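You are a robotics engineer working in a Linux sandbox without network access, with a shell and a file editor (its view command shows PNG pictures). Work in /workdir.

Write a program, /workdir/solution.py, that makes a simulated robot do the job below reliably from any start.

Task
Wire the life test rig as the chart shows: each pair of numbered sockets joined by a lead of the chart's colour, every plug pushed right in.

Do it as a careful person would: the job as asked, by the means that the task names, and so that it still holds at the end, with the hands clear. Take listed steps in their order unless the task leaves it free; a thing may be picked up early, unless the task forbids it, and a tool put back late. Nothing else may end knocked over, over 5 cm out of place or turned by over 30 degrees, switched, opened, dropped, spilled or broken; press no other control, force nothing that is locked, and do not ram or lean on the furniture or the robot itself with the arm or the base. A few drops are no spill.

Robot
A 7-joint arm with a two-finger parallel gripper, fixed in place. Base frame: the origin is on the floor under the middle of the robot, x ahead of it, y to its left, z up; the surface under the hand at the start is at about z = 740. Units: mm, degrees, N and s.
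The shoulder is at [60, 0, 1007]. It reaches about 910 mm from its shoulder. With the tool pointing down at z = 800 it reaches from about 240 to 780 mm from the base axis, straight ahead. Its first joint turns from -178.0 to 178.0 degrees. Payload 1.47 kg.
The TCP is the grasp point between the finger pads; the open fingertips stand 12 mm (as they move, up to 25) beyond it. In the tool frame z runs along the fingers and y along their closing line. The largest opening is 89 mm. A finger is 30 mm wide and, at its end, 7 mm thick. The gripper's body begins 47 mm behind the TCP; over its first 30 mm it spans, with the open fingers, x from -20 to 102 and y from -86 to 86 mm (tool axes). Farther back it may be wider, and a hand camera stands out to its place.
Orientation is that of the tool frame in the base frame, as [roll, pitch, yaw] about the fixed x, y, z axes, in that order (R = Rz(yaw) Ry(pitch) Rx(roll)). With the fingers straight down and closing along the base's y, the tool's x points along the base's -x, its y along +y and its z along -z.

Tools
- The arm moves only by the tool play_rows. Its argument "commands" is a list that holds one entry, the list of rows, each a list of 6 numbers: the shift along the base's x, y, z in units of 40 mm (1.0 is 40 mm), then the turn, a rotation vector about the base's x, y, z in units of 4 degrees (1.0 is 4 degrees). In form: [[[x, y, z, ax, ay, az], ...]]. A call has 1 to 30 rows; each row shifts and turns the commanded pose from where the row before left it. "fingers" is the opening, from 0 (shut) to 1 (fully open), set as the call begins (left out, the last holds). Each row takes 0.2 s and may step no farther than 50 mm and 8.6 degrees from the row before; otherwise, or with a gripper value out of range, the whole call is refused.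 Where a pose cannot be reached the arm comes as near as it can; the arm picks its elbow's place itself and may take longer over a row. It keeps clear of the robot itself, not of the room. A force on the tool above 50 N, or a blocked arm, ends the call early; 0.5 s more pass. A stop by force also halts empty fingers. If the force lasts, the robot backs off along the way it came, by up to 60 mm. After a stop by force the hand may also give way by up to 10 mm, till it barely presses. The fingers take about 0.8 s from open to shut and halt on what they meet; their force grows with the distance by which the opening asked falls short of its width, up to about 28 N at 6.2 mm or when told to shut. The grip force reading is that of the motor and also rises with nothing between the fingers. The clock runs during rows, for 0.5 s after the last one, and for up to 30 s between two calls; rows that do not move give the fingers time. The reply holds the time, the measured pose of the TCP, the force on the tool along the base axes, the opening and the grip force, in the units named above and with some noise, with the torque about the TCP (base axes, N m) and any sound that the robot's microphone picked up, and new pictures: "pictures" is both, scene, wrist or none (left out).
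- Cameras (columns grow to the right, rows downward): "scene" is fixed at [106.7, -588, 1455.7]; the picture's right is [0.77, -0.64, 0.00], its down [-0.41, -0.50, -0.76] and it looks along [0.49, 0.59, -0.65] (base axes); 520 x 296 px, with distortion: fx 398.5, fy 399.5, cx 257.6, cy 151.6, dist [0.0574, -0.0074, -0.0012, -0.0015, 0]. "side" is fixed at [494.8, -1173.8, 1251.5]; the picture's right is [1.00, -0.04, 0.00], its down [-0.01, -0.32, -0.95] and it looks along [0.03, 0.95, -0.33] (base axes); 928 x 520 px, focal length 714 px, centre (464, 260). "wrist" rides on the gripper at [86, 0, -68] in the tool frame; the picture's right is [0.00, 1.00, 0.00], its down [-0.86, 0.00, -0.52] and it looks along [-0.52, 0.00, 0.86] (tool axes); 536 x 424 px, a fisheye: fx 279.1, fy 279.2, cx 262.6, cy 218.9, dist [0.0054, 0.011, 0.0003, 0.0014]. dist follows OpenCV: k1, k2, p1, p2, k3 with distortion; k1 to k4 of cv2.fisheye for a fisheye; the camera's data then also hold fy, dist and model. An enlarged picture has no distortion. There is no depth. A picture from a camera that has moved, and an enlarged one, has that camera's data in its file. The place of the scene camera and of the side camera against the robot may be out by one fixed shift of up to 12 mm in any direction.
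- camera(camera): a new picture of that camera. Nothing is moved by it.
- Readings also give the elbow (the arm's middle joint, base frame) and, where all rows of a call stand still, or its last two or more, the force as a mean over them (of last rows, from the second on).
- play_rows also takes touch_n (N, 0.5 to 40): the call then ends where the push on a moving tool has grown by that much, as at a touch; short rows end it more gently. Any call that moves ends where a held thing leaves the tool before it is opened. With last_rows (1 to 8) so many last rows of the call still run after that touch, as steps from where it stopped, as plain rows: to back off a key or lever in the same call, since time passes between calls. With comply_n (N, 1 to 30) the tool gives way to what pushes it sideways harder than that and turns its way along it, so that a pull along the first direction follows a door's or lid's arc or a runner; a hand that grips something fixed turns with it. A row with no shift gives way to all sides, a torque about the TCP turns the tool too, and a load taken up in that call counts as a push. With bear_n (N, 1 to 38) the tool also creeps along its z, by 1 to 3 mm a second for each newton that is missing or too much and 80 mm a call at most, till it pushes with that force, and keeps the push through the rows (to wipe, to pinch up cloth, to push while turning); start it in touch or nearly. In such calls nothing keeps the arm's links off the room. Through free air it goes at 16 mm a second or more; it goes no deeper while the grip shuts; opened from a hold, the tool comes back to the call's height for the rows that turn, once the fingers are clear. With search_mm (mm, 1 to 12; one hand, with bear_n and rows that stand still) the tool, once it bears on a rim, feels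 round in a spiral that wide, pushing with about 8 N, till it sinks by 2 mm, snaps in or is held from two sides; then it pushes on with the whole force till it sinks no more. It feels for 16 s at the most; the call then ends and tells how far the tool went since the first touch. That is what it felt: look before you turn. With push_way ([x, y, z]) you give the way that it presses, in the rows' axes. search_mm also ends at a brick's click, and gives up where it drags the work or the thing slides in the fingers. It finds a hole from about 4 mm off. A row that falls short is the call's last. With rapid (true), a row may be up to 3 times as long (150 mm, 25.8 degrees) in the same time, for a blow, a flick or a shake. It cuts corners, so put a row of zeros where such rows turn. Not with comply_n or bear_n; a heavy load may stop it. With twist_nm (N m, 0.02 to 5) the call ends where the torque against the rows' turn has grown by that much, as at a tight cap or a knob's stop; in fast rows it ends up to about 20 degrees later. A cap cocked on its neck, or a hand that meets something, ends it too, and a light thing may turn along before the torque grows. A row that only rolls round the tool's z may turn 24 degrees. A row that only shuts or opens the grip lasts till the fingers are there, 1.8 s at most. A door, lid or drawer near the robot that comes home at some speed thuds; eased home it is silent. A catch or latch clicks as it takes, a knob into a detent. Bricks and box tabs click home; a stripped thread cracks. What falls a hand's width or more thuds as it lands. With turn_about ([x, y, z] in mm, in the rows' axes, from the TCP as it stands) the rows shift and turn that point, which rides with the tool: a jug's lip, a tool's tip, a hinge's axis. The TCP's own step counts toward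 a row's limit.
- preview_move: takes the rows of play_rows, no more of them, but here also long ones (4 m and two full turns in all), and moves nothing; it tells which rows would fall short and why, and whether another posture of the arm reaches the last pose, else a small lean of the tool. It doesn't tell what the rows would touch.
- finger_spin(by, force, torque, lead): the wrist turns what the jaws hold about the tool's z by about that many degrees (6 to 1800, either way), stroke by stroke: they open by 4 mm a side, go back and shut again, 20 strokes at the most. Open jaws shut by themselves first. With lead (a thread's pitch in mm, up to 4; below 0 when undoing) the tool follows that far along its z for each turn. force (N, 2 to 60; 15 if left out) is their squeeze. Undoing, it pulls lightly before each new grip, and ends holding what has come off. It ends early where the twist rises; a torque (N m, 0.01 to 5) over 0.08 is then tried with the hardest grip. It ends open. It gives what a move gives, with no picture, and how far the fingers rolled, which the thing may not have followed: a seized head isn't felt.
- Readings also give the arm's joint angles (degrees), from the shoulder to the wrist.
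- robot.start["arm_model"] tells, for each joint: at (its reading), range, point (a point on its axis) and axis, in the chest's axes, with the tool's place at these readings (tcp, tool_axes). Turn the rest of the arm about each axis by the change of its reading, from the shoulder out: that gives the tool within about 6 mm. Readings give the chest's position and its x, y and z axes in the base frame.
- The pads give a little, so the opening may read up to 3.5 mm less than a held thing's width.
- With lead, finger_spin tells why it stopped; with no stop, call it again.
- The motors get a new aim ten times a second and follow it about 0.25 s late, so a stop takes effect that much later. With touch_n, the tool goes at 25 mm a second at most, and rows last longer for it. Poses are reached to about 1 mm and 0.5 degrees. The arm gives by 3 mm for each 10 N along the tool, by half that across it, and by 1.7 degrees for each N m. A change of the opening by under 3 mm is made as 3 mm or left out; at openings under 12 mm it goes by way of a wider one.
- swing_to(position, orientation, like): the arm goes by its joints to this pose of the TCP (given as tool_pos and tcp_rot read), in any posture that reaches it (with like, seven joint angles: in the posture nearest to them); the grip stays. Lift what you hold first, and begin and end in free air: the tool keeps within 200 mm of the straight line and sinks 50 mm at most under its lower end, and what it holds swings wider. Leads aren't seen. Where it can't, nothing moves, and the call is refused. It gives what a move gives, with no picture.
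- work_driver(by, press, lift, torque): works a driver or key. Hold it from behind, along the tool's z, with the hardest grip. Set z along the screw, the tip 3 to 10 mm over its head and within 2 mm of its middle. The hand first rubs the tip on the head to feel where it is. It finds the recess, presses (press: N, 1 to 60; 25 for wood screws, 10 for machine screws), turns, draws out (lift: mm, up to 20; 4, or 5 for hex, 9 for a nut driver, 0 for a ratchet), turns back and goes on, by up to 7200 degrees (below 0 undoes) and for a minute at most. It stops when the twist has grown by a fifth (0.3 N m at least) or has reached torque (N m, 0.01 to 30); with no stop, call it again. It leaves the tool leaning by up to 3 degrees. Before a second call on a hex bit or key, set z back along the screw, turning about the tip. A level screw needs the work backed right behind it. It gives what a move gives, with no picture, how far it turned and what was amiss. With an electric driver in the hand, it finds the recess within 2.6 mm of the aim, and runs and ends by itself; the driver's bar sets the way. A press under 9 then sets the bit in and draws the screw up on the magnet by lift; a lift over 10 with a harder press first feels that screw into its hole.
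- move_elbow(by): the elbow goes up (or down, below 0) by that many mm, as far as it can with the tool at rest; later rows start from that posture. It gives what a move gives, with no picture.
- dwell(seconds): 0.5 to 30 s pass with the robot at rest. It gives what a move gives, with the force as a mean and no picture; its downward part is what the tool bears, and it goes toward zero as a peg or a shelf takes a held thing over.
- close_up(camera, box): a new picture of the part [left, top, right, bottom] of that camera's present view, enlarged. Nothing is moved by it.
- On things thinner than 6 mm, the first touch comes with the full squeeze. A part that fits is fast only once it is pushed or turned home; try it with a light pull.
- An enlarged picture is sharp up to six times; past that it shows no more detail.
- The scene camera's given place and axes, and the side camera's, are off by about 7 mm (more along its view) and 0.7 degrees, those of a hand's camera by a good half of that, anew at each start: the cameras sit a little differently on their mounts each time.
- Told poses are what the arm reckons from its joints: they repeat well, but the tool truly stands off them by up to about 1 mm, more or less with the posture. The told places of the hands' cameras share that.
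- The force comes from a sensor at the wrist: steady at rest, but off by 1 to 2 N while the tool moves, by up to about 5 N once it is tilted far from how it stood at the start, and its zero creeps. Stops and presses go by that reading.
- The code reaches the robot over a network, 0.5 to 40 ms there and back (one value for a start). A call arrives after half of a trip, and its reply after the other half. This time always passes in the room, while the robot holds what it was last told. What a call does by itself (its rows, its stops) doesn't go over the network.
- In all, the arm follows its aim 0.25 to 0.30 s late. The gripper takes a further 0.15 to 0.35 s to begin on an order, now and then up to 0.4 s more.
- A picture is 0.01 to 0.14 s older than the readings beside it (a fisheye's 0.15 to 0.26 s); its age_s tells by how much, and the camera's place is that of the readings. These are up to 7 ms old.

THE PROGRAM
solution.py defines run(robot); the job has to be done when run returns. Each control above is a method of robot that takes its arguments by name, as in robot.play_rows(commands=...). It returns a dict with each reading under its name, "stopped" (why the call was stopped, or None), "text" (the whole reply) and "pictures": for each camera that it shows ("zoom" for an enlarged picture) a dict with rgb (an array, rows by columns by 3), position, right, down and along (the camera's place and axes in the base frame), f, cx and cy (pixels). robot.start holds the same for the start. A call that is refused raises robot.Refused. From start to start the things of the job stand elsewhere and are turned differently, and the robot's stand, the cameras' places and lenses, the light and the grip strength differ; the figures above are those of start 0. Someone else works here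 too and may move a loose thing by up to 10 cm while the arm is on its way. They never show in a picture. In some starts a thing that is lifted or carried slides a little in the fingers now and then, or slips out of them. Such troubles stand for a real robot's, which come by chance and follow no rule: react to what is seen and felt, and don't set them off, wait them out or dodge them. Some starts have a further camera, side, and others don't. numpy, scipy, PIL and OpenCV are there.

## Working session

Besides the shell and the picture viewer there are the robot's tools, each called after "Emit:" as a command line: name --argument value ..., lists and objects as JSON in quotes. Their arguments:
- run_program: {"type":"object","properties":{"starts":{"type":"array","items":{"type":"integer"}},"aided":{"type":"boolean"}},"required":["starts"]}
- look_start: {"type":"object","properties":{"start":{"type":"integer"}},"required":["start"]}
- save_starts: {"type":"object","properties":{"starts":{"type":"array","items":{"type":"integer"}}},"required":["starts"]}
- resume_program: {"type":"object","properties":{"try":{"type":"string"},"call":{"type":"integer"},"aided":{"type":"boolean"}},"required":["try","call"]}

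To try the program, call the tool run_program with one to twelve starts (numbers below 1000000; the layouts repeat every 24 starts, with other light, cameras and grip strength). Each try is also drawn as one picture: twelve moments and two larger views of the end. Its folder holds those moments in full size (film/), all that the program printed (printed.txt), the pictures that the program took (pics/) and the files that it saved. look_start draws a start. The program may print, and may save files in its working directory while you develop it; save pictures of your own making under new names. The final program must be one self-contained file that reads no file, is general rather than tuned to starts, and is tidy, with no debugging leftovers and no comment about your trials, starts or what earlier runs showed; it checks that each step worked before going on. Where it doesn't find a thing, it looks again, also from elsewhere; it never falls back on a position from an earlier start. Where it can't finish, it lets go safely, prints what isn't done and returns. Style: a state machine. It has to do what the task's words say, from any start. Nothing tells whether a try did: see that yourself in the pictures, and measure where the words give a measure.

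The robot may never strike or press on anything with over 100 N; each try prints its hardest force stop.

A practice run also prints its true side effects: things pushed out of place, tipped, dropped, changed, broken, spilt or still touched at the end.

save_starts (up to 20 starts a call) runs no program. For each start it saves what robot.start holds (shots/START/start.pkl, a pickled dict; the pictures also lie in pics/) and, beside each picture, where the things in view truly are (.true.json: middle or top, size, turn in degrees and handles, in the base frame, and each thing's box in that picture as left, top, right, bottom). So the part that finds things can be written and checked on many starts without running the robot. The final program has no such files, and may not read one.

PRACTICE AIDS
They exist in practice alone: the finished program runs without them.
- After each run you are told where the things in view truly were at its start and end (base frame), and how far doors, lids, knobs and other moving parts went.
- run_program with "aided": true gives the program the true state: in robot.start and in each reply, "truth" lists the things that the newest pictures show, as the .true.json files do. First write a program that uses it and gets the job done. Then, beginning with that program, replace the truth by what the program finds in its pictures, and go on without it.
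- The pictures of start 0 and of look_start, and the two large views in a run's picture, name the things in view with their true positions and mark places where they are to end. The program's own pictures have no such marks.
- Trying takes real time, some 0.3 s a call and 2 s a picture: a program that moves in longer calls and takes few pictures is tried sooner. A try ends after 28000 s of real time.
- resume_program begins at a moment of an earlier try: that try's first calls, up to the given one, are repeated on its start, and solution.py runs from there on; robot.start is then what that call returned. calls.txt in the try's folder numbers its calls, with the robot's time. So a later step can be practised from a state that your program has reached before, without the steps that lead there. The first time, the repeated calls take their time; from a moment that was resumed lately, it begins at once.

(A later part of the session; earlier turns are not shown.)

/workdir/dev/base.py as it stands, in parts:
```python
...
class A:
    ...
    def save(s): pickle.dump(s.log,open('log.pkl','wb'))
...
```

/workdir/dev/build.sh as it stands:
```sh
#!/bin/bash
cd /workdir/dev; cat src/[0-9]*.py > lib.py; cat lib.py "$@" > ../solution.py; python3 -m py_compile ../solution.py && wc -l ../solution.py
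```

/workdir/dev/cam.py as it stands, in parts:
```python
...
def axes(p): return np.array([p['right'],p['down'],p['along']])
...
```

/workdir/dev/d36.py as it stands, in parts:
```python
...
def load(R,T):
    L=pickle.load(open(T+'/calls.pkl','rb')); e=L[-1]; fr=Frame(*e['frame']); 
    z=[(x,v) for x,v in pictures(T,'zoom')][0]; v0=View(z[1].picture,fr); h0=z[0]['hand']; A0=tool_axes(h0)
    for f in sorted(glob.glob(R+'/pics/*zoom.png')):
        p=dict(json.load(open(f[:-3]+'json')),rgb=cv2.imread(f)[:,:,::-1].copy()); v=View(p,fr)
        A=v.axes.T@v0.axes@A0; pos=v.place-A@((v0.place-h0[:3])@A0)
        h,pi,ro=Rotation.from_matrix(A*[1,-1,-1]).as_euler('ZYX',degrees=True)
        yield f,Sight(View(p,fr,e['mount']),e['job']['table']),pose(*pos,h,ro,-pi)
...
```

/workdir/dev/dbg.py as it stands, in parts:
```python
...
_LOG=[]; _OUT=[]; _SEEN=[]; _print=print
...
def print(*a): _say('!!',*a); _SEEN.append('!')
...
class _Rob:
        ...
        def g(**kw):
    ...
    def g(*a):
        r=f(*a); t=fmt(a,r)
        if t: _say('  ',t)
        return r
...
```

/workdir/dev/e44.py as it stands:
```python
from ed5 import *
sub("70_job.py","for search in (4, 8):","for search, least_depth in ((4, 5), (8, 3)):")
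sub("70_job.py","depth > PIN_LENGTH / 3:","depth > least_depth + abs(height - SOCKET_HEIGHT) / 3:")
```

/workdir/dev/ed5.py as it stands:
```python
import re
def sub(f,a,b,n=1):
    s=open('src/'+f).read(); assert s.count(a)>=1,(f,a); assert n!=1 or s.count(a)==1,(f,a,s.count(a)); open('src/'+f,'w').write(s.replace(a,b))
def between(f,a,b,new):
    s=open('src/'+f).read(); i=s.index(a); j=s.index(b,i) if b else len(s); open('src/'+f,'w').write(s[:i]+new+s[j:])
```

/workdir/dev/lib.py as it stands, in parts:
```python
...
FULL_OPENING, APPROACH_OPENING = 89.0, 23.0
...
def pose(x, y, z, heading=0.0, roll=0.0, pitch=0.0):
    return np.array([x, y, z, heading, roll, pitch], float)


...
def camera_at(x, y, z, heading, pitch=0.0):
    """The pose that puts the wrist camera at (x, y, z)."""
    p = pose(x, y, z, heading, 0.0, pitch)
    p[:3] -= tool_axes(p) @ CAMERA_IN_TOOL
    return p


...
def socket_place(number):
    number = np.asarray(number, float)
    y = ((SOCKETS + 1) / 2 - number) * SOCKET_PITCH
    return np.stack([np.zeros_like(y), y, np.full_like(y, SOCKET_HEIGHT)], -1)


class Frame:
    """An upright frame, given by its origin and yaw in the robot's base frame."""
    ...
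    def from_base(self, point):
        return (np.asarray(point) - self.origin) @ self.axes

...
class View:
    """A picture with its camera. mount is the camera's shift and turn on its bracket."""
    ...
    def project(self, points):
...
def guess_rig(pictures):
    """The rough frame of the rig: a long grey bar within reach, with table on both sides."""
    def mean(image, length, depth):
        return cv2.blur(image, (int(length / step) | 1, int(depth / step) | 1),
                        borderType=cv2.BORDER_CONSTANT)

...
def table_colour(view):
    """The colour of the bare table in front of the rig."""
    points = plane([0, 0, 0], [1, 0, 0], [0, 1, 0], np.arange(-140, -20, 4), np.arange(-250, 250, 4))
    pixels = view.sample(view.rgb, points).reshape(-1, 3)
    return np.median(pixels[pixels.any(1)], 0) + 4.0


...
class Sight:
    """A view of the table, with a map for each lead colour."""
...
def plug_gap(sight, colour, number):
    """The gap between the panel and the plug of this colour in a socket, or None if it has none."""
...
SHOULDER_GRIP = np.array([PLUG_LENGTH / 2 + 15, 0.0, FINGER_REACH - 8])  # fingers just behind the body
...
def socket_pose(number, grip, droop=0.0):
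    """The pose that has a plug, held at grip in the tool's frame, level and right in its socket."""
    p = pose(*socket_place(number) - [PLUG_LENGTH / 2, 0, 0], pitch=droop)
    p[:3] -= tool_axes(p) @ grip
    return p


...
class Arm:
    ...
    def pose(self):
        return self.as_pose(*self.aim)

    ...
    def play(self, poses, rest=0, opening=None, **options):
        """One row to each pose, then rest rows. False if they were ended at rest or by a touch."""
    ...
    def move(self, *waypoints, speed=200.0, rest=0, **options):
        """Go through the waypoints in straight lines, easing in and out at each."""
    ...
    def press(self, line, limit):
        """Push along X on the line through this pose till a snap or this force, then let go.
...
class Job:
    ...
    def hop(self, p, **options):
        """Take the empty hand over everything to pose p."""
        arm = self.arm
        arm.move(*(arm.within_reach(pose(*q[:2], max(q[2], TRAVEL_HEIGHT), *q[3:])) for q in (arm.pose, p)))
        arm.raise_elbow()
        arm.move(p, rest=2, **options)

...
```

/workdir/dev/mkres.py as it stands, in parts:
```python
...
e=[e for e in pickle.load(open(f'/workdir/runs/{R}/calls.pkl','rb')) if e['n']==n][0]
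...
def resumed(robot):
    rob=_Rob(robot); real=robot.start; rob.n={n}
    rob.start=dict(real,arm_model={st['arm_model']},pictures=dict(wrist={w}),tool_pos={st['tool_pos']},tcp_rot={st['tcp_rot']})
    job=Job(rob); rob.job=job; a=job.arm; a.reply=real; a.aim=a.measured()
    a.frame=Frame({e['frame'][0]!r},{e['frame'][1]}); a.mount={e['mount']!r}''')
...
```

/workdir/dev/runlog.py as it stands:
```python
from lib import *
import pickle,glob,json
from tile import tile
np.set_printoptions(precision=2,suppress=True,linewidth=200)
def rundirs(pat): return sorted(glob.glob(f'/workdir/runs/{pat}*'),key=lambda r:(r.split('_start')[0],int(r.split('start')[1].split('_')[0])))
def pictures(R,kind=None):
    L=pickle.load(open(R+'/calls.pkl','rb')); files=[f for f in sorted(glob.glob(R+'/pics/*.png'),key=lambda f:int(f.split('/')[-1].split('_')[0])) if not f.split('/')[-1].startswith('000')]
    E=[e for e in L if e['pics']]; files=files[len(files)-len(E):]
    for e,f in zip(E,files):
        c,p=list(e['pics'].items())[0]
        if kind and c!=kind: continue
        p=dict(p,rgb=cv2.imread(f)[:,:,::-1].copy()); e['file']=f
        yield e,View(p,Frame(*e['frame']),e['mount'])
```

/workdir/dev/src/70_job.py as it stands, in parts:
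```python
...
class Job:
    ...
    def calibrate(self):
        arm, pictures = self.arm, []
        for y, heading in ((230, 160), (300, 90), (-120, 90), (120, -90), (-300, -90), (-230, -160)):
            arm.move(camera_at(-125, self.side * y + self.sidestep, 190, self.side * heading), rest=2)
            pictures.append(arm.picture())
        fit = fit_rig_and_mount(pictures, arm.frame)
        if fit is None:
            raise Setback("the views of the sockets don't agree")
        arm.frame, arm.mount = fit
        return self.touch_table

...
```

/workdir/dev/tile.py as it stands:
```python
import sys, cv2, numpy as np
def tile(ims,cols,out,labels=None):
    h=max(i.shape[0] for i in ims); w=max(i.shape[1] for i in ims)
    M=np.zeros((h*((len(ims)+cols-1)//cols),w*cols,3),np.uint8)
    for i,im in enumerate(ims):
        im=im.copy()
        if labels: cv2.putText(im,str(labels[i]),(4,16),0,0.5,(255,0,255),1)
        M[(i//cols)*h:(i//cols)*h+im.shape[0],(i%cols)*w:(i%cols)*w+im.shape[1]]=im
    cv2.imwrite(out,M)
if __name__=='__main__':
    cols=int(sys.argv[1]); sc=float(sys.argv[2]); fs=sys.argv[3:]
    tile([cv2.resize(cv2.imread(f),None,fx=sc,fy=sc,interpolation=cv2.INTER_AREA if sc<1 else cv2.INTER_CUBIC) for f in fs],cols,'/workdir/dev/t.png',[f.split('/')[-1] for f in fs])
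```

```bash
cd /workdir/dev; python3 - <<'EOF'
from ed5 import *
sub("70_job.py","""            arm.move(camera_at(-125, self.side * y + self.sidestep, 190, self.side * heading), rest=2)
""","""            arm.move(camera_at(-125, self.side * y + shift, 190 + 2 * shift, self.side * heading), rest=2)
""")
sub("70_job.py","arm, pictures = self.arm, []\n","arm, pictures, shift = self.arm, [], self.sidestep / 3\n")
EOF
./build.sh dbg.py; cat t_guess2.py | head -30; python3 -c "
import json; d=json.load(open('/workdir/shots/6000/pics/000_scene.true.json')); print(str(d)[:300]); print([x.get('name') for x in (d if isinstance(d,list) else d.get('things',[]))])"
```

```text
1351 ../solution.py
from runlog import *
import lib,inspect,sys,re,os
src=inspect.getsource(lib.guess_rig).replace("        i, j = np.unr","        ALL.append((yaw,mean(grey - table, RIG_LENGTH, RIG_DEPTH),np.minimum(np.roll(flank, flank_gap, 0), np.roll(flank, -flank_gap, 0)),np.roll(end, end_gap, 1) + np.roll(end, -end_gap, 1)))\n        i, j = np.unr")
exec(src,vars(lib))
TR={}
for f in sorted(glob.glob('/workdir/runs/*/trace.txt')):
    m=re.search(r'touch_table \[\s*(\S+)\s+(\S+)\s+\S+\s*\] (\S+)',open(f).read())
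    if m: TR[int(re.search(r'start(\d+)',f)[1])%24]=[float(x) for x in m.groups()]
print(sorted(TR))
S_=[lambda A,B,C:A+B+.05*C, lambda A,B,C:(A+B+.05*C)*np.clip(np.minimum(A,B)/.3,0,1), lambda A,B,C:(A+B+.1*C)*np.clip(np.minimum(A,B)/.3,0,1),lambda A,B,C:(A+B+.1*C)*np.clip(np.minimum(A/.4,B/.5),0,1),lambda A,B,C:3*np.maximum(A+.1*C,0)*B]
out=[]
def ev(name,pics,lay):
    lib.ALL=[]; f=lib.guess_rig(pics); A,B,C=(np.array([a[k] for a in lib.ALL]) for k in(1,2,3)); o=[]
    for s in S_:
        S=s(A,B,C); k,i,j=np.unravel_index(S.argmax(),S.shape); m=S.max(); T=S.copy(); T[max(k-10,0):k+11,max(i-20,0):i+21]=-9
        yaw=lib.ALL[k][0]; t=TR.get(lay); g=turn_z(yaw)@[115+6*i,-800+6*j,0]
        err=Frame([*t[:2],0],t[2]).from_base(g)[:2] if t else [0,0]
        o.append([m,T.max()/m,*err,yaw-t[2] if t else 0])
    out.append(o); N.append(name)
N=[]
for s in sorted(map(int,os.listdir('/workdir/shots'))):
    p=pickle.load(open(f'/workdir/shots/{s}/start.pkl','rb'))['pictures']; ev(s,[p['scene'],p['wrist']],s%24)
O=np.array(out)
for k in range(len(S_)): print(k,'min',O[:,k].min(0),'max',O[:,k].max(0),'std',O[:,k].std(0),'worst',[N[i] for i in np.argsort(-O[:,k,1])[:3]])
P={e['n']:v.picture for e,v in pictures(rundirs('025_start31')[0])}
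ev('retry',[P[19],P[20]],7); print(np.array(out[-1]))
{'time_s': 0.0, 'things': [{'name': 'red test lead', 'centre': [555.0, 446.0, 743.0], 'corners': [[581.0, 378.0, 746.0], [565.0, 502.0, 742.0], [535.0, 497.0, 742.0], [535.0, 376.0, 746.0]], 'top_z': 746.0, 'box': [164, 138, 189, 146]}, {'name': 'red plug', 'centre': [536.0, 346.0, 746.0], 'size': [
['red test lead', 'red plug', 'red plug', 'red test lead', 'red plug', 'red plug', 'red test lead', 'red plug', 'red plug', 'yellow test lead', 'yellow plug', 'yellow plug', 'yellow test lead', 'yellow plug', 'yellow plug', 'yellow test lead']
```

```bash
cd /workdir/dev; cat > d41.py <<'EOF'
from runlog import *
import re,os
from multiprocessing import Pool
TR={}
for f in sorted(glob.glob('/workdir/runs/*/trace.txt')):
    m=re.search(r'touch_table \[\s*(\S+)\s+(\S+)\s+\S+\s*\] (\S+)',open(f).read())
    if m: TR[int(re.search(r'start(\d+)',f)[1])%24]=[float(x) for x in m.groups()]
def ev(s):
    p=pickle.load(open(f'/workdir/shots/{s}/start.pkl','rb'))['pictures']; g=guess_rig([p['scene'],p['wrist']]); t=TR[s%24]
    err=Frame([*t[:2],0],t[2]).from_base(g.origin)[:2]
    v=View(p['wrist'],Frame([*t[:2],740],t[2])); tb=table_colour(v)
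    grey=v.rgb.mean(2).astype(np.float32); hp=grey-cv2.GaussianBlur(grey,(0,0),1.5); noise=np.median(abs(hp[50:-50,80:-80]))
    g1=np.hypot(*np.gradient(cv2.GaussianBlur(grey,(0,0),.5))); g2=np.hypot(*np.gradient(cv2.GaussianBlur(grey,(0,0),2))); c=np.s_[250:400,100:440]
    return [s,*err,g.yaw-t[2],tb[1],tb[0]/tb[1],tb[2]/tb[1],tb[0]/tb[2],noise,noise/tb[1]*100,np.percentile(g1[c],99)/np.percentile(g2[c],99),np.mean(v.rgb.max(2)>250),grey.mean(),v.focal[0]]
if __name__=='__main__':
    S=[s for s in sorted(map(int,os.listdir('/workdir/shots'))) if s>=6000]
    with Pool(2) as P: O=np.array(P.map(ev,S))
    np.save('ext.npy',O)
    for k,n in enumerate('ex ey eyaw tableG R/G B/G R/B noise relnoise sharp clip mean f'.split(),1):
        o=np.argsort(O[:,k]); print(n,[(int(O[i,0]),float(O[i,k].round(2))) for i in o[:3]],'med',np.median(O[:,k]).round(2),[(int(O[i,0]),float(O[i,k].round(2))) for i in o[-3:]])
EOF
time OMP_NUM_THREADS=1 python3 d41.py
```

```text
ex [(6077, -19.56), (6108, -19.14), (6020, -17.86)] med -4.36 [(6055, 18.23), (6114, 20.01), (6011, 23.79)]
ey [(6130, -42.82), (6155, -39.82), (6048, -37.12)] med -4.8 [(6121, 36.44), (6094, 47.55), (6030, 68.13)]
eyaw [(6130, -6.04), (6035, -4.49), (6109, -3.67)] med -0.54 [(6131, 3.01), (6075, 3.07), (6038, 3.91)]
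tableG [(6090, 74.0), (6041, 90.0), (6078, 93.0)] med 122.0 [(6100, 169.0), (6144, 177.0), (6066, 183.0)]
R/G [(6121, 1.0), (6114, 1.0), (6020, 1.01)] med 1.09 [(6075, 1.19), (6028, 1.21), (6170, 1.23)]
B/G [(6082, 0.72), (6170, 0.74), (6044, 0.74)] med 0.81 [(6146, 0.88), (6036, 0.89), (6111, 0.9)]
R/B [(6121, 1.16), (6114, 1.17), (6111, 1.18)] med 1.35 [(6044, 1.58), (6028, 1.58), (6170, 1.67)]
noise [(6041, 0.5), (6016, 0.52), (6167, 0.57)] med 1.25 [(6060, 2.12), (6123, 2.17), (6066, 2.38)]
relnoise [(6016, 0.47), (6064, 0.47), (6167, 0.48)] med 1.03 [(6101, 1.82), (6089, 1.83), (6060, 2.03)]
sharp [(6094, 1.48), (6063, 1.54), (6162, 1.57)] med 2.22 [(6121, 3.38), (6101, 3.54), (6124, 3.69)]
clip [(6000, 0.0), (6001, 0.0), (6002, 0.0)] med 0.0 [(6062, 0.05), (6066, 0.09), (6144, 0.09)]
mean [(6090, 48.65), (6041, 67.66), (6151, 69.84)] med 96.76 [(6012, 130.61), (6144, 144.41), (6066, 156.41)]
f [(6000, 279.1), (6001, 279.1), (6002, 279.1)] med 279.1 [(6177, 279.1), (6178, 279.1), (6179, 279.1)]
real	1m0.064s
user	1m53.003s
sys	0m1.260s
```

Emit:
run_program --starts '[6090,6041,6066,6144,6170,6121,6111,6060,6101,6094,6030,6130]'

```text
start 6090: the program ran to its end; ended at 993 s after 492 calls; force stops 0; side effects: none; picture: runs/039_start6090/film.png
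truly, at the start (base frame, mm): red test lead middle [617.0, 434.0, 743.0]; red plug middle [605.0, 333.0, 746.0], turned -174.0 degrees; red plug middle [651.0, 338.0, 746.0], turned -174.0 degrees; red test lead middle [709.0, -86.0, 743.0]; red plug middle [682.0, 12.0, 746.0], turned 2.0 degrees; red plug middle [728.0, 14.0, 746.0], turned 2.0 degrees; red test lead middle [562.0, -318.0, 743.0]; red plug middle [571.0, -217.0, 746.0], turned -18.0 degrees; red plug middle [615.0, -231.0, 746.0], turned -18.0 degrees; yellow test lead middle [718.0, 396.0, 743.0]; yellow plug middle [683.0, 300.0, 746.0], turned 173.0 degrees; yellow plug middle [728.0, 295.0, 746.0], turned 173.0 degrees; yellow test lead middle [606.0, -165.0, 743.0]; yellow plug middle [583.0, -66.0, 746.0], turned 0.0 degrees; yellow plug middle [629.0, -66.0, 746.0], turned 0.0 degrees; yellow test lead middle [704.0, -315.0, 743.0]
truly, at the end (base frame, mm): red test lead middle [396.0, 222.0, 751.0]; red plug middle [477.0, 290.0, 762.0], turned -95.0 degrees; red plug middle [465.0, 122.0, 762.0], turned -94.0 degrees; red test lead middle [362.0, 25.0, 749.0]; red plug middle [461.0, 80.0, 762.0], turned -95.0 degrees; red plug middle [451.0, -45.0, 762.0], turned -95.0 degrees; red test lead middle [348.0, -143.0, 750.0]; red plug middle [446.0, -87.0, 762.0], turned -95.0 degrees; red plug middle [437.0, -212.0, 762.0], turned -95.0 degrees; yellow test lead middle [341.0, -205.0, 748.0]; yellow plug middle [434.0, -254.0, 762.0], turned -95.0 degrees; yellow plug middle [441.0, -171.0, 762.0], turned -95.0 degrees; yellow test lead middle [356.0, -60.0, 749.0]; yellow plug middle [454.0, -3.0, 762.0], turned -94.0 degrees; yellow plug middle [444.0, -129.0, 762.0], turned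 -95.0 degrees; yellow test lead middle [369.0, 108.0, 749.0]
home 16 {} real 1730 s

start 6041: the program ran to its end; ended at 990 s after 468 calls; force stops 0; side effects: none; picture: runs/039_start6041/film.png
truly, at the start (base frame, mm): red test lead middle [748.0, -139.0, 743.0]; red plug middle [665.0, -199.0, 746.0], turned 139.0 degrees; red plug middle [700.0, -229.0, 746.0], turned 139.0 degrees; red test lead middle [374.0, -611.0, 743.0]; red plug middle [454.0, -547.0, 746.0], turned -65.0 degrees; red plug middle [474.0, -589.0, 746.0], turned -65.0 degrees; red test lead middle [210.0, -634.0, 743.0]; red plug middle [275.0, -556.0, 746.0], turned -53.0 degrees; red plug middle [303.0, -593.0, 746.0], turned -53.0 degrees; yellow test lead middle [811.0, -239.0, 743.0]; yellow plug middle [714.0, -270.0, 746.0], turned 121.0 degrees; yellow plug middle [737.0, -310.0, 746.0], turned 121.0 degrees; yellow test lead middle [335.0, -555.0, 744.0]; yellow plug middle [395.0, -481.0, 746.0], turned -66.0 degrees; yellow plug middle [414.0, -523.0, 746.0], turned -66.0 degrees; yellow test lead middle [273.0, -749.0, 743.0]
truly, at the end (base frame, mm): red test lead middle [433.0, -143.0, 749.0]; red plug middle [542.0, -146.0, 762.0], turned -137.0 degrees; red plug middle [420.0, -261.0, 762.0], turned -136.0 degrees; red test lead middle [278.0, -265.0, 749.0]; red plug middle [388.0, -289.0, 762.0], turned -136.0 degrees; red plug middle [298.0, -376.0, 762.0], turned -137.0 degrees; red test lead middle [156.0, -381.0, 750.0]; red plug middle [267.0, -405.0, 762.0], turned -136.0 degrees; red plug middle [176.0, -492.0, 762.0], turned -137.0 degrees; yellow test lead middle [108.0, -423.0, 748.0]; yellow plug middle [145.0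, -521.0, 762.0], turned -137.0 degrees; yellow plug middle [206.0, -462.0, 762.0], turned -137.0 degrees; yellow test lead middle [212.0, -339.0, 749.0]; yellow plug middle [327.0, -347.0, 762.0], turned -136.0 degrees; yellow plug middle [237.0, -434.0, 762.0], turned -137.0 degrees; yellow test lead middle [375.0, -232.0, 752.0]
home 16 {} real 1747 s

start 6066: the program ran to its end; ended at 964 s after 481 calls; force stops 0; side effects: none; picture: runs/039_start6066/film.png
truly, at the start (base frame, mm): red test lead middle [617.0, 434.0, 743.0]; red plug middle [605.0, 333.0, 746.0], turned -174.0 degrees; red plug middle [651.0, 338.0, 746.0], turned -174.0 degrees; red test lead middle [709.0, -86.0, 743.0]; red plug middle [682.0, 12.0, 746.0], turned 2.0 degrees; red plug middle [728.0, 14.0, 746.0], turned 2.0 degrees; red test lead middle [562.0, -318.0, 743.0]; red plug middle [571.0, -217.0, 746.0], turned -18.0 degrees; red plug middle [615.0, -231.0, 746.0], turned -18.0 degrees; yellow test lead middle [718.0, 396.0, 743.0]; yellow plug middle [683.0, 300.0, 746.0], turned 173.0 degrees; yellow plug middle [728.0, 295.0, 746.0], turned 173.0 degrees; yellow test lead middle [606.0, -165.0, 743.0]; yellow plug middle [583.0, -66.0, 746.0], turned 0.0 degrees; yellow plug middle [629.0, -66.0, 746.0], turned 0.0 degrees; yellow test lead middle [704.0, -315.0, 743.0]
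truly, at the end (base frame, mm): red test lead middle [398.0, 222.0, 751.0]; red plug middle [479.0, 290.0, 762.0], turned -95.0 degrees; red plug middle [465.0, 122.0, 762.0], turned -94.0 degrees; red test lead middle [361.0, 25.0, 749.0]; red plug middle [460.0, 81.0, 762.0], turned -95.0 degrees; red plug middle [450.0, -45.0, 762.0], turned -95.0 degrees; red test lead middle [348.0, -143.0, 750.0]; red plug middle [447.0, -87.0, 762.0], turned -95.0 degrees; red plug middle [436.0, -212.0, 762.0], turned -95.0 degrees; yellow test lead middle [341.0, -206.0, 748.0]; yellow plug middle [434.0, -254.0, 762.0], turned -95.0 degrees; yellow plug middle [441.0, -171.0, 762.0], turned -95.0 degrees; yellow test lead middle [356.0, -61.0, 749.0]; yellow plug middle [454.0, -3.0, 762.0], turned -94.0 degrees; yellow plug middle [444.0, -129.0, 762.0], turned -95.0 degrees; yellow test lead middle [369.0, 107.0, 749.0]
home 16 {} real 1665 s

start 6144: the program ran to its end; ended at 990 s after 491 calls; force stops 0; side effects: none; picture: runs/039_start6144/film.png
truly, at the start (base frame, mm): red test lead middle [555.0, 446.0, 743.0]; red plug middle [536.0, 346.0, 746.0], turned -178.0 degrees; red plug middle [582.0, 348.0, 746.0], turned -178.0 degrees; red test lead middle [736.0, -84.0, 743.0]; red plug middle [686.0, 6.0, 746.0], turned 16.0 degrees; red plug middle [730.0, 18.0, 746.0], turned 16.0 degrees; red test lead middle [688.0, -314.0, 743.0]; red plug middle [632.0, -229.0, 746.0], turned 20.0 degrees; red plug middle [676.0, -213.0, 746.0], turned 20.0 degrees; yellow test lead middle [630.0, 428.0, 743.0]; yellow plug middle [661.0, 330.0, 746.0], turned -150.0 degrees; yellow plug middle [700.0, 353.0, 746.0], turned -150.0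 degrees; yellow test lead middle [592.0, -147.0, 743.0]; yellow plug middle [601.0, -44.0, 746.0], turned -26.0 degrees; yellow plug middle [643.0, -64.0, 746.0], turned -26.0 degrees; yellow test lead middle [768.0, -307.0, 743.0]
truly, at the end (base frame, mm): red test lead middle [366.0, 177.0, 750.0]; red plug middle [432.0, 259.0, 762.0], turned -84.0 degrees; red plug middle [451.0, 92.0, 762.0], turned -84.0 degrees; red test lead middle [369.0, -24.0, 750.0]; red plug middle [456.0, 50.0, 762.0], turned -84.0 degrees; red plug middle [470.0, -75.0, 762.0], turned -84.0 degrees; red test lead middle [388.0, -191.0, 750.0]; red plug middle [474.0, -117.0, 762.0], turned -84.0 degrees; red plug middle [488.0, -242.0, 762.0], turned -84.0 degrees; yellow test lead middle [378.0, -108.0, 749.0]; yellow plug middle [478.0, -159.0, 762.0], turned -84.0 degrees; yellow plug middle [465.0, -33.0, 762.0], turned -84.0 degrees; yellow test lead middle [394.0, -261.0, 748.0]; yellow plug middle [483.0, -201.0, 762.0], turned -83.0 degrees; yellow plug middle [493.0, -284.0, 762.0], turned -84.0 degrees; yellow test lead middle [360.0, 60.0, 749.0]
home 16 {} real 1712 s

start 6170: the program ran to its end; ended at 991 s after 486 calls; force stops 0; side effects: none; picture: runs/039_start6170/film.png
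truly, at the start (base frame, mm): red test lead middle [579.0, 447.0, 743.0]; red plug middle [538.0, 354.0, 746.0], turned 169.0 degrees; red plug middle [583.0, 345.0, 746.0], turned 169.0 degrees; red test lead middle [759.0, -122.0, 743.0]; red plug middle [693.0, -50.0, 746.0], turned 38.0 degrees; red plug middle [729.0, -22.0, 746.0], turned 38.0 degrees; red test lead middle [602.0, -282.0, 743.0]; red plug middle [599.0, -180.0, 746.0], turned -11.0 degrees; red plug middle [644.0, -189.0, 746.0], turned -12.0 degrees; yellow test lead middle [682.0, 470.0, 743.0]; yellow plug middle [625.0, 386.0, 746.0], turned 159.0 degrees; yellow plug middle [668.0, 369.0, 746.0], turned 159.0 degrees; yellow test lead middle [599.0, -113.0, 743.0]; yellow plug middle [595.0, -11.0, 746.0], turned -11.0 degrees; yellow plug middle [641.0, -19.0, 746.0], turned -11.0 degrees; yellow test lead middle [707.0, -310.0, 743.0]
truly, at the end (base frame, mm): red test lead middle [353.0, 190.0, 751.0]; red plug middle [419.0, 272.0, 762.0], turned -83.0 degrees; red plug middle [439.0, 105.0, 762.0], turned -83.0 degrees; red test lead middle [357.0, -5.0, 750.0]; red plug middle [443.0, 63.0, 762.0], turned -83.0 degrees; red plug middle [459.0, -62.0, 762.0], turned -83.0 degrees; red test lead middle [378.0, -178.0, 750.0]; red plug middle [464.0, -104.0, 762.0], turned -83.0 degrees; red plug middle [478.0, -229.0, 762.0], turned -83.0 degrees; yellow test lead middle [348.0, 70.0, 749.0]; yellow plug middle [449.0, 21.0, 762.0], turned -83.0 degrees; yellow plug middle [434.0, 146.0, 762.0], turned -83.0 degrees; yellow test lead middle [368.0, -95.0, 749.0]; yellow plug middle [453.0, -20.0, 762.0], turned -83.0 degrees; yellow plug middle [468.0, -145.0, 762.0], turned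 -83.0 degrees; yellow test lead middle [382.0, -238.0, 749.0]
home 16 {} real 1754 s

start 6121: the program ran to its end; ended at 1007 s after 487 calls; force stops 0; side effects: none; picture: runs/039_start6121/film.png
truly, at the start (base frame, mm): red test lead middle [577.0, 461.0, 743.0]; red plug middle [566.0, 359.0, 746.0], turned -173.0 degrees; red plug middle [612.0, 365.0, 746.0], turned -173.0 degrees; red test lead middle [658.0, -118.0, 743.0]; red plug middle [621.0, -23.0, 746.0], turned 8.0 degrees; red plug middle [667.0, -17.0, 746.0], turned 8.0 degrees; red test lead middle [608.0, -314.0, 743.0]; red plug middle [588.0, -216.0, 746.0], turned -5.0 degrees; red plug middle [634.0, -220.0, 746.0], turned -5.0 degrees; yellow test lead middle [704.0, 422.0, 743.0]; yellow plug middle [653.0, 333.0, 746.0], turned 163.0 degrees; yellow plug middle [697.0, 320.0, 746.0], turned 163.0 degrees; yellow test lead middle [587.0, -52.0, 747.0]; yellow plug middle [579.0, 48.0, 746.0], turned -11.0 degrees; yellow plug middle [625.0, 40.0, 747.0], turned -11.0 degrees; yellow test lead middle [697.0, -259.0, 743.0]
truly, at the end (base frame, mm): red test lead middle [386.0, 59.0, 752.0]; red plug middle [448.0, 107.0, 762.0], turned -90.0 degrees; red plug middle [448.0, -19.0, 762.0], turned -90.0 degrees; red test lead middle [360.0, 232.0, 750.0]; red plug middle [449.0, 317.0, 762.0], turned -90.0 degrees; red plug middle [449.0, 149.0, 762.0], turned -90.0 degrees; red test lead middle [355.0, -127.0, 749.0]; red plug middle [448.0, -61.0, 762.0], turned -90.0 degrees; red plug middle [446.0, -187.0, 762.0], turned -91.0 degrees; yellow test lead middle [350.0, -187.0, 748.0]; yellow plug middle [446.0, -229.0, 762.0], turned -90.0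 degrees; yellow plug middle [447.0, -145.0, 762.0], turned -91.0 degrees; yellow test lead middle [355.0, 126.0, 750.0]; yellow plug middle [448.0, 191.0, 762.0], turned -90.0 degrees; yellow plug middle [447.0, 65.0, 762.0], turned -90.0 degrees; yellow test lead middle [354.0, -41.0, 749.0]
home 16 {} real 1746 s

start 6111: the program ran to its end; ended at 977 s after 481 calls; force stops 0; side effects: none; picture: runs/039_start6111/film.png
truly, at the start (base frame, mm): red test lead middle [642.0, 330.0, 743.0]; red plug middle [613.0, 233.0, 746.0], turned 176.0 degrees; red plug middle [659.0, 230.0, 746.0], turned 176.0 degrees; red test lead middle [777.0, -69.0, 743.0]; red plug middle [744.0, 29.0, 746.0], turned 7.0 degrees; red plug middle [791.0, 32.0, 746.0], turned 4.0 degrees; red test lead middle [655.0, -296.0, 743.0]; red plug middle [661.0, -195.0, 746.0], turned -16.0 degrees; red plug middle [705.0, -207.0, 746.0], turned -16.0 degrees; yellow test lead middle [698.0, 473.0, 743.0]; yellow plug middle [699.0, 370.0, 746.0], turned -166.0 degrees; yellow plug middle [744.0, 382.0, 746.0], turned -166.0 degrees; yellow test lead middle [744.0, -91.0, 744.0]; yellow plug middle [674.0, -27.0, 746.0], turned 30.0 degrees; yellow plug middle [705.0, 10.0, 746.0], turned 28.0 degrees; yellow test lead middle [706.0, -169.0, 743.0]
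truly, at the end (base frame, mm): red test lead middle [426.0, 211.0, 750.0]; red plug middle [492.0, 291.0, 762.0], turned -85.0 degrees; red plug middle [507.0, 124.0, 762.0], turned -85.0 degrees; red test lead middle [422.0, 11.0, 750.0]; red plug middle [510.0, 82.0, 762.0], turned -85.0 degrees; red plug middle [521.0, -44.0, 762.0], turned -85.0 degrees; red test lead middle [437.0, -157.0, 750.0]; red plug middle [524.0, -86.0, 762.0], turned -85.0 degrees; red plug middle [536.0, -211.0, 762.0], turned -85.0 degrees; yellow test lead middle [415.0, 91.0, 749.0]; yellow plug middle [514.0, 40.0, 762.0], turned -85.0 degrees; yellow plug middle [503.0, 165.0, 762.0], turned -85.0 degrees; yellow test lead middle [440.0, -218.0, 749.0]; yellow plug middle [532.0, -169.0, 762.0], turned -85.0 degrees; yellow plug middle [539.0, -253.0, 762.0], turned -85.0 degrees; yellow test lead middle [434.0, -88.0, 750.0]
home 16 {} real 1684 s

start 6060: the program ran to its end; ended at 1042 s after 522 calls; force stops 0; side effects: none; picture: runs/039_start6060/film.png
truly, at the start (base frame, mm): red test lead middle [618.0, 439.0, 744.0]; red plug middle [562.0, 354.0, 746.0], turned 159.0 degrees; red plug middle [605.0, 338.0, 746.0], turned 160.0 degrees; red test lead middle [705.0, -126.0, 744.0]; red plug middle [692.0, -20.0, 746.0], turned -2.0 degrees; red plug middle [738.0, -35.0, 746.0], turned -2.0 degrees; red test lead middle [628.0, -253.0, 743.0]; red plug middle [595.0, -157.0, 746.0], turned 6.0 degrees; red plug middle [641.0, -152.0, 746.0], turned 6.0 degrees; yellow test lead middle [647.0, 462.0, 743.0]; yellow plug middle [644.0, 359.0, 747.0], turned -169.0 degrees; yellow plug middle [689.0, 368.0, 746.0], turned -169.0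 degrees; yellow test lead middle [678.0, -136.0, 744.0]; yellow plug middle [613.0, -61.0, 746.0], turned 26.0 degrees; yellow plug middle [650.0, -36.0, 747.0], turned 27.0 degrees; yellow test lead middle [747.0, -298.0, 743.0]
truly, at the end (base frame, mm): red test lead middle [381.0, 212.0, 751.0]; red plug middle [439.0, 293.0, 762.0], turned -85.0 degrees; red plug middle [454.0, 125.0, 762.0], turned -85.0 degrees; red test lead middle [368.0, 12.0, 750.0]; red plug middle [457.0, 83.0, 762.0], turned -85.0 degrees; red plug middle [468.0, -42.0, 762.0], turned -85.0 degrees; red test lead middle [384.0, -154.0, 748.0]; red plug middle [471.0, -84.0, 762.0], turned -85.0 degrees; red plug middle [482.0, -210.0, 762.0], turned -85.0 degrees; yellow test lead middle [362.0, 93.0, 749.0]; yellow plug middle [461.0, 42.0, 762.0], turned -85.0 degrees; yellow plug middle [450.0, 167.0, 762.0], turned -85.0 degrees; yellow test lead middle [376.0, -73.0, 750.0]; yellow plug middle [463.0, 0.0, 762.0], turned -85.0 degrees; yellow plug middle [475.0, -126.0, 762.0], turned -85.0 degrees; yellow test lead middle [446.0, -193.0, 748.0]
home 16 {'push_home': 3} real 1840 s

start 6101: the program ran to its end; ended at 1010 s after 490 calls; force stops 0; side effects: none; picture: runs/039_start6101/film.png
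truly, at the start (base frame, mm): red test lead middle [633.0, 429.0, 743.0]; red plug middle [570.0, 350.0, 746.0], turned 154.0 degrees; red plug middle [611.0, 330.0, 746.0], turned 154.0 degrees; red test lead middle [721.0, -131.0, 743.0]; red plug middle [681.0, -45.0, 746.0], turned 22.0 degrees; red plug middle [723.0, -28.0, 746.0], turned 22.0 degrees; red test lead middle [652.0, -353.0, 743.0]; red plug middle [615.0, -258.0, 746.0], turned 8.0 degrees; red plug middle [661.0, -251.0, 746.0], turned 8.0 degrees; yellow test lead middle [704.0, 405.0, 743.0]; yellow plug middle [662.0, 312.0, 746.0], turned 169.0 degrees; yellow plug middle [707.0, 303.0, 746.0], turned 169.0 degrees; yellow test lead middle [588.0, -155.0, 743.0]; yellow plug middle [580.0, -54.0, 746.0], turned -8.0 degrees; yellow plug middle [625.0, -60.0, 746.0], turned -8.0 degrees; yellow test lead middle [796.0, -272.0, 743.0]
truly, at the end (base frame, mm): red test lead middle [404.0, -16.0, 750.0]; red plug middle [449.0, 48.0, 762.0], turned -86.0 degrees; red plug middle [456.0, -78.0, 762.0], turned -87.0 degrees; red test lead middle [382.0, 180.0, 752.0]; red plug middle [447.0, 90.0, 762.0], turned -87.0 degrees; red plug middle [436.0, 257.0, 762.0], turned -87.0 degrees; red test lead middle [369.0, -189.0, 749.0]; red plug middle [459.0, -120.0, 762.0], turned -87.0 degrees; red plug middle [466.0, -246.0, 762.0], turned -87.0 degrees; yellow test lead middle [369.0, -252.0, 748.0]; yellow plug middle [468.0, -288.0, 762.0], turned -87.0 degrees; yellow plug middle [463.0, -204.0, 762.0], turned -87.0 degrees; yellow test lead middle [364.0, -107.0, 749.0]; yellow plug middle [453.0, -36.0, 762.0], turned -87.0 degrees; yellow plug middle [461.0, -162.0, 762.0], turned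 -87.0 degrees; yellow test lead middle [394.0, 68.0, 748.0]
home 16 {} real 1755 s

start 6094: the program ran to its end; ended at 1015 s after 482 calls; force stops 0; side effects: none; picture: runs/039_start6094/film.png
truly, at the start (base frame, mm): red test lead middle [583.0, 463.0, 743.0]; red plug middle [554.0, 365.0, 746.0], turned 177.0 degrees; red plug middle [600.0, 362.0, 746.0], turned 177.0 degrees; red test lead middle [735.0, -139.0, 743.0]; red plug middle [686.0, -55.0, 746.0], turned 19.0 degrees; red plug middle [730.0, -40.0, 746.0], turned 19.0 degrees; red test lead middle [594.0, -310.0, 743.0]; red plug middle [598.0, -208.0, 746.0], turned -16.0 degrees; red plug middle [643.0, -221.0, 746.0], turned -16.0 degrees; yellow test lead middle [665.0, 432.0, 743.0]; yellow plug middle [664.0, 329.0, 746.0], turned -167.0 degrees; yellow plug middle [709.0, 339.0, 746.0], turned -167.0 degrees; yellow test lead middle [608.0, -124.0, 743.0]; yellow plug middle [584.0, -25.0, 746.0], turned 0.0 degrees; yellow plug middle [630.0, -24.0, 746.0], turned 0.0 degrees; yellow test lead middle [818.0, -271.0, 743.0]
truly, at the end (base frame, mm): red test lead middle [408.0, 13.0, 752.0]; red plug middle [457.0, 73.0, 762.0], turned -86.0 degrees; red plug middle [468.0, -53.0, 762.0], turned -86.0 degrees; red test lead middle [361.0, 190.0, 748.0]; red plug middle [442.0, 282.0, 762.0], turned -85.0 degrees; red plug middle [454.0, 115.0, 762.0], turned -86.0 degrees; red test lead middle [384.0, -166.0, 750.0]; red plug middle [471.0, -95.0, 762.0], turned -85.0 degrees; red plug middle [482.0, -220.0, 762.0], turned -86.0 degrees; yellow test lead middle [386.0, -228.0, 748.0]; yellow plug middle [485.0, -262.0, 762.0], turned -85.0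 degrees; yellow plug middle [479.0, -178.0, 762.0], turned -85.0 degrees; yellow test lead middle [377.0, -83.0, 749.0]; yellow plug middle [465.0, -11.0, 762.0], turned -85.0 degrees; yellow plug middle [475.0, -136.0, 762.0], turned -86.0 degrees; yellow test lead middle [409.0, 101.0, 748.0]
home 16 {} real 1722 s

start 6030: the program ran to its end; ended at 985 s after 488 calls; force stops 0; side effects: none; picture: runs/039_start6030/film.png
truly, at the start (base frame, mm): red test lead middle [595.0, 416.0, 743.0]; red plug middle [572.0, 317.0, 746.0], turned -180.0 degrees; red plug middle [618.0, 317.0, 746.0], turned -180.0 degrees; red test lead middle [700.0, -136.0, 743.0]; red plug middle [671.0, -40.0, 746.0], turned 5.0 degrees; red plug middle [717.0, -37.0, 746.0], turned 5.0 degrees; red test lead middle [558.0, -240.0, 743.0]; red plug middle [563.0, -139.0, 746.0], turned -16.0 degrees; red plug middle [607.0, -151.0, 746.0], turned -16.0 degrees; yellow test lead middle [664.0, 432.0, 743.0]; yellow plug middle [678.0, 330.0, 746.0], turned -159.0 degrees; yellow plug middle [721.0, 347.0, 746.0], turned -159.0 degrees; yellow test lead middle [587.0, -77.0, 743.0]; yellow plug middle [583.0, 25.0, 746.0], turned -11.0 degrees; yellow plug middle [629.0, 16.0, 746.0], turned -11.0 degrees; yellow test lead middle [708.0, -302.0, 743.0]
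truly, at the end (base frame, mm): red test lead middle [390.0, 61.0, 751.0]; red plug middle [446.0, 114.0, 762.0], turned -90.0 degrees; red plug middle [445.0, -12.0, 762.0], turned -91.0 degrees; red test lead middle [359.0, 238.0, 749.0]; red plug middle [447.0, 324.0, 762.0], turned -90.0 degrees; red plug middle [447.0, 156.0, 762.0], turned -91.0 degrees; red test lead middle [349.0, -117.0, 750.0]; red plug middle [444.0, -54.0, 762.0], turned -90.0 degrees; red plug middle [442.0, -180.0, 762.0], turned -91.0 degrees; yellow test lead middle [346.0, -179.0, 749.0]; yellow plug middle [442.0, -222.0, 762.0], turned -91.0 degrees; yellow plug middle [444.0, -138.0, 762.0], turned -91.0 degrees; yellow test lead middle [351.0, -34.0, 749.0]; yellow plug middle [445.0, 30.0, 762.0], turned -91.0 degrees; yellow plug middle [443.0, -96.0, 762.0], turned -91.0 degrees; yellow test lead middle [353.0, 137.0, 748.0]
home 16 {} real 1700 s

start 6130: the program ran to its end; ended at 994 s after 492 calls; force stops 0; side effects: none; picture: runs/039_start6130/film.png
truly, at the start (base frame, mm): red test lead middle [562.0, 462.0, 743.0]; red plug middle [588.0, 361.0, 746.0], turned -145.0 degrees; red plug middle [626.0, 387.0, 746.0], turned -145.0 degrees; red test lead middle [746.0, -30.0, 743.0]; red plug middle [705.0, 64.0, 746.0], turned 11.0 degrees; red plug middle [750.0, 72.0, 746.0], turned 11.0 degrees; red test lead middle [681.0, -238.0, 743.0]; red plug middle [626.0, -157.0, 746.0], turned 31.0 degrees; red plug middle [667.0, -134.0, 746.0], turned 28.0 degrees; yellow test lead middle [725.0, 474.0, 743.0]; yellow plug middle [726.0, 372.0, 746.0], turned -166.0 degrees; yellow plug middle [771.0, 382.0, 746.0], turned -166.0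 degrees; yellow test lead middle [609.0, -97.0, 743.0]; yellow plug middle [607.0, 4.0, 746.0], turned -12.0 degrees; yellow plug middle [653.0, -3.0, 746.0], turned -11.0 degrees; yellow test lead middle [739.0, -306.0, 743.0]
truly, at the end (base frame, mm): red test lead middle [402.0, 241.0, 750.0]; red plug middle [471.0, 317.0, 762.0], turned -87.0 degrees; red plug middle [480.0, 149.0, 762.0], turned -87.0 degrees; red test lead middle [392.0, 38.0, 749.0]; red plug middle [482.0, 107.0, 762.0], turned -87.0 degrees; red plug middle [489.0, -19.0, 762.0], turned -87.0 degrees; red test lead middle [401.0, -124.0, 750.0]; red plug middle [491.0, -61.0, 762.0], turned -87.0 degrees; red plug middle [498.0, -187.0, 762.0], turned -87.0 degrees; yellow test lead middle [388.0, 119.0, 749.0]; yellow plug middle [485.0, 65.0, 762.0], turned -87.0 degrees; yellow plug middle [478.0, 191.0, 762.0], turned -87.0 degrees; yellow test lead middle [396.0, -46.0, 750.0]; yellow plug middle [486.0, 23.0, 762.0], turned -87.0 degrees; yellow plug middle [493.0, -103.0, 762.0], turned -87.0 degrees; yellow test lead middle [401.0, -192.0, 748.0]
home 16 {} real 1761 s
```

```bash
cd /workdir/dev; cp -r src src_v7; cat t_push.py | head -20; cat mkres.py res.py; grep -h -B1 'insert 3 ' ../runs/039_start6090/trace.txt ../runs/039_start6066/trace.txt; tail -4 ../runs/039_start6090/trace.txt ../runs/039_start6066/trace.txt
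```

```text
def run(robot):
    np.set_printoptions(precision=1)
    job=resumed(robot); arm=job.arm; S=socket_place(job.socket)
    def st(t):
        r=arm.reply; _print(t,'tcp',arm.true_pose[:3]-job.behind_plug(0)[:3],'ang',arm.true_pose[3:],'f',arm.force,'tq',np.array(r['wrist_torque'])@arm.frame.axes*100,r.get('heard') or '',(r['stopped'] or '')[15:50])
    arm.move(job.behind_plug(16),speed=50); arm.play([],rest=3,opening=8)
    p=job.behind_plug(5); arm.move(p,speed=15,rest=2); f0=arm.force; ref=arm.true_pose; st('start')
    for i in range(16):
        f=arm.force-f0; t=arm.true_pose
        p=p+pose(2.2,0.3*f[1],0.3*f[2]+0.8*(ref[2]-t[2])+0.5,0,0,-0.8*t[5])
        arm.play([p],rest=1); st(p-job.behind_plug(0))
        if arm.force[0]<-42 or arm.heard_snap: break
import sys,pickle,numpy as np
from collections import Counter
R,n=sys.argv[1],int(sys.argv[2])
e=[e for e in pickle.load(open(f'/workdir/runs/{R}/calls.pkl','rb')) if e['n']==n][0]
st=pickle.load(open(f'/workdir/shots/{int(R.split("start")[1])%24}/start.pkl','rb'))
w={k:(v.tolist() if hasattr(v,'tolist') else v) for k,v in st['pictures']['wrist'].items() if k!='rgb'}; w['rgb']=None
np.set_printoptions(precision=6,legacy='1.25')
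print(f'''
from numpy import array
def resumed(robot):
    rob=_Rob(robot); real=robot.start; rob.n={n}
    rob.start=dict(real,arm_model={st['arm_model']},pictures=dict(wrist={w}),tool_pos={st['tool_pos']},tcp_rot={st['tcp_rot']})
    job=Job(rob); rob.job=job; a=job.arm; a.reply=real; a.aim=a.measured()
    a.frame=Frame({e['frame'][0]!r},{e['frame'][1]}); a.mount={e['mount']!r}''')
for k,v in e['job'].items(): print(f'    job.{k}={v!r}')
print(f"    job.hold=Hold(**{e['hold']!r})" if e['hold'] else '    job.hold=None')
print('    return job')

from numpy import array
def resumed(robot):
    rob=_Rob(robot); real=robot.start; rob.n=458
    rob.start=dict(real,arm_model={'at': [84.02, -37.78, -67.2, 113.18, -34.63, 84.75, -154.29], 'range': [[-175.0, 175.0], [-116.0, 118.0], [-175.0, 175.0], [-3.0, 181.0], [-175.0, 175.0], [-95.0, 178.0], [-175.0, 175.0]], 'point': [[60.0, 0.0, 0.0], [60.0, 0.0, 0.0], [41.3, -178.5, 231.6], [91.1, -167.6, 244.0], [422.8, -56.8, 275.8], [422.8, -56.8, 275.8], [491.2, -24.0, 178.7]], 'axis': [[0.0, 0.0, 1.0], [-0.9946, 0.1043, 0.0], [-0.0639, -0.6093, 0.7904], [-0.3095, 0.765, 0.5648], [0.8973, 0.4316, -0.0929], [-0.4335, 0.9011, -0.0012], [-0.0007, -0.0017, -1.0]], 'slides': [False, False, False, False, False, False, False], 'tcp': [491.1, -24.3, 28.9], 'tool_axes': [[-1.0, 0.0003, 0.0007], [0.0003, 1.0, -0.0017], [-0.0007, -0.0017, -1.0]]},pictures=dict(wrist={'position': [404.2, -23.8, 1103.4], 'right': [0.0006, 1.0, -0.0018], 'down': [0.8561, 0.0004, 0.5169], 'along': [0.517, -0.0018, -0.8561], 'f': 279.1, 'cx': 262.6, 'cy': 218.9, 'fy': 279.2, 'dist': [0.0054, 0.011, 0.0003, 0.0014], 'model': 'fisheye', 'age_s': 0.214, 'rgb': None}),tool_pos=[491.1, -24.3, 1035.9],tcp_rot=[-179.9, 0.0, -180.0])
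    job=Job(rob); rob.job=job; a=job.arm; a.reply=real; a.aim=a.measured()
    a.frame=Frame(array([462.800408,  10.890032, 740.1     ]),-0.2670907378946071); a.mount=array([ 2.00678 , -0.743399, -0.317403,  0.220241, -0.435545, -0.067831])
    job.table=array([132., 117.,  95.])
    job.grip=array([ 8.247325, 19.108223, -1.656889])
    job.link=('yellow', 6, 9)
    job.links=[('yellow', 14, 16), ('red', 12, 15), ('yellow', 10, 13), ('red', 8, 11), ('yellow', 6, 9), ('red', 3, 7), ('green', 2, 5), ('blue', 1, 4)]
    job.chart_foot=array([[ 301.629645, -192.      ,    0.      ],
       [ 294.351922,  240.      ,    0.      ]])
    job.taken={8, 9, 10, 11, 12, 13, 14, 15, 16}
    job.home={8, 10, 11, 12, 13, 14, 15, 16}
    job.misses=[array([ 203.212215, -264.675661,    6.5     ]), array([-100.391335,  -79.700364,    6.5     ]), array([180.918008, 269.91587 ,   6.5     ]), array([ -66.981291, -258.637236,    1.8     ]), array([ -74.45166 , -250.719952,    1.8     ]), array([-94.024542, -22.399438,   6.5     ]), array([175.177267, -81.772194,   6.5     ]), array([-70.162973,  25.321455,   6.5     ]), array([ 162.768305, -248.317193,    6.5     ]), array([-68.95678 , 102.491478,   6.5     ]), array([235.009208, 300.892761,   6.5     ])]
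    job.setbacks=Counter({('yellow', 14, 16): 10, ('red', 8, 11): 7, ('red', 12, 15): 2})
    job.socket=9
    job.side=1
    job.hold=Hold(**{'colour': 'yellow', 'place': array([235.009208, 300.892761,   6.5     ]), 'heading': -77.37098032277532, 'is_plug': True, 'doubt': 1.4168571900110343, 'clutter': 0, 'on_top': False})
    return job
   #366  | snap  [-9.9, 2.5, -2.2]
#360-367 t=738 insert 3 at [-2.4 -0.2  0.   0.4 -1.3 -0. ] Fmax -12 J [ 63 -27  29]
--
   #360  | snap  [-10.8, 1.4, -0.4]
#353-361 t=729 insert 3 at [-0.4 -0.5  0.9  0.8 -1.1  0.1] Fmax -11 J [42 -6 38]tail: option used in invalid context -- 4
```

```bash
cd /workdir/dev; python3 mkres.py 039_start6090 492 > res.py; grep survey ../runs/039_start6090/trace.txt | tail -1; cat > t_deep.py <<'EOF'

def run(robot):
    job=resumed(robot); arm=job.arm; ims=[]
    def look(n,tag):
        s=socket_place(n); job.hop(camera_at(-3,s[1],175,0,12),opening=40)
        r=robot.camera(camera='wrist'); v=View(r['pictures']['wrist'],arm.frame,arm.mount); u,w=v.project(s-[8,0,0])
        T=r['truth']; T=T['things'] if isinstance(T,dict) else T
        P=[arm.frame.from_base(t['centre']) for t in T if 'plug' in t['name']]
        z=robot.close_up(camera='wrist',box=[int(u-45),max(int(w-45),0),int(u+45),max(int(w-45),0)+90])['pictures']['zoom']['rgb']
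        ims.append(cv2.resize(z[:,:,::-1],(300,300)))
        _print(tag,n,'gap',plug_gap.__call__(Sight(v,job.table),[l[0] for l in job.links if n in l[1:]][0],n),[p for p in P if abs(p[1]-s[1])<10])
    for n in (3,7,12,15):
        look(n,'before')
        seated=socket_pose(n,SHOULDER_GRIP)
        job.hop(seated+pose(-14,0,30),opening=APPROACH_OPENING)
        arm.move(seated - pose(14, 0, 0), speed=50); arm.play([], rest=3, opening=8); arm.move(seated - pose(6, 0, 0), speed=25, rest=1)
        k=len(_LOG); arm.press(seated,30)
        _print(' '.join('%.1f/%.0f%s'%(arm.frame.from_base(e['reply']['tool_pos'])[0]-seated[0],-np.array(e['reply']['ft_force'])@arm.frame.axes[:,0],e['reply'].get('heard') or '') for e in _LOG[k:]))
        arm.move(arm.pose + pose(-2, 0, 40), speed=100)
        look(n,'after')
    cv2.imwrite('deep.png',np.vstack([np.hstack(ims[0::2]),np.hstack(ims[1::2])]))
EOF
./build.sh dbg.py res.py t_deep.py
```

```text
#484-490 t=988 survey gaps 1:0.0 2:0.5 3:2.0 4:0.0 5:0.5 6:0.5 7:0.5 8:0.5 9:0.5 10:0.5 11:1.0 12:2.0 13:0.5 14:0.5 15:1.0 16:0.5
1395 ../solution.py
```

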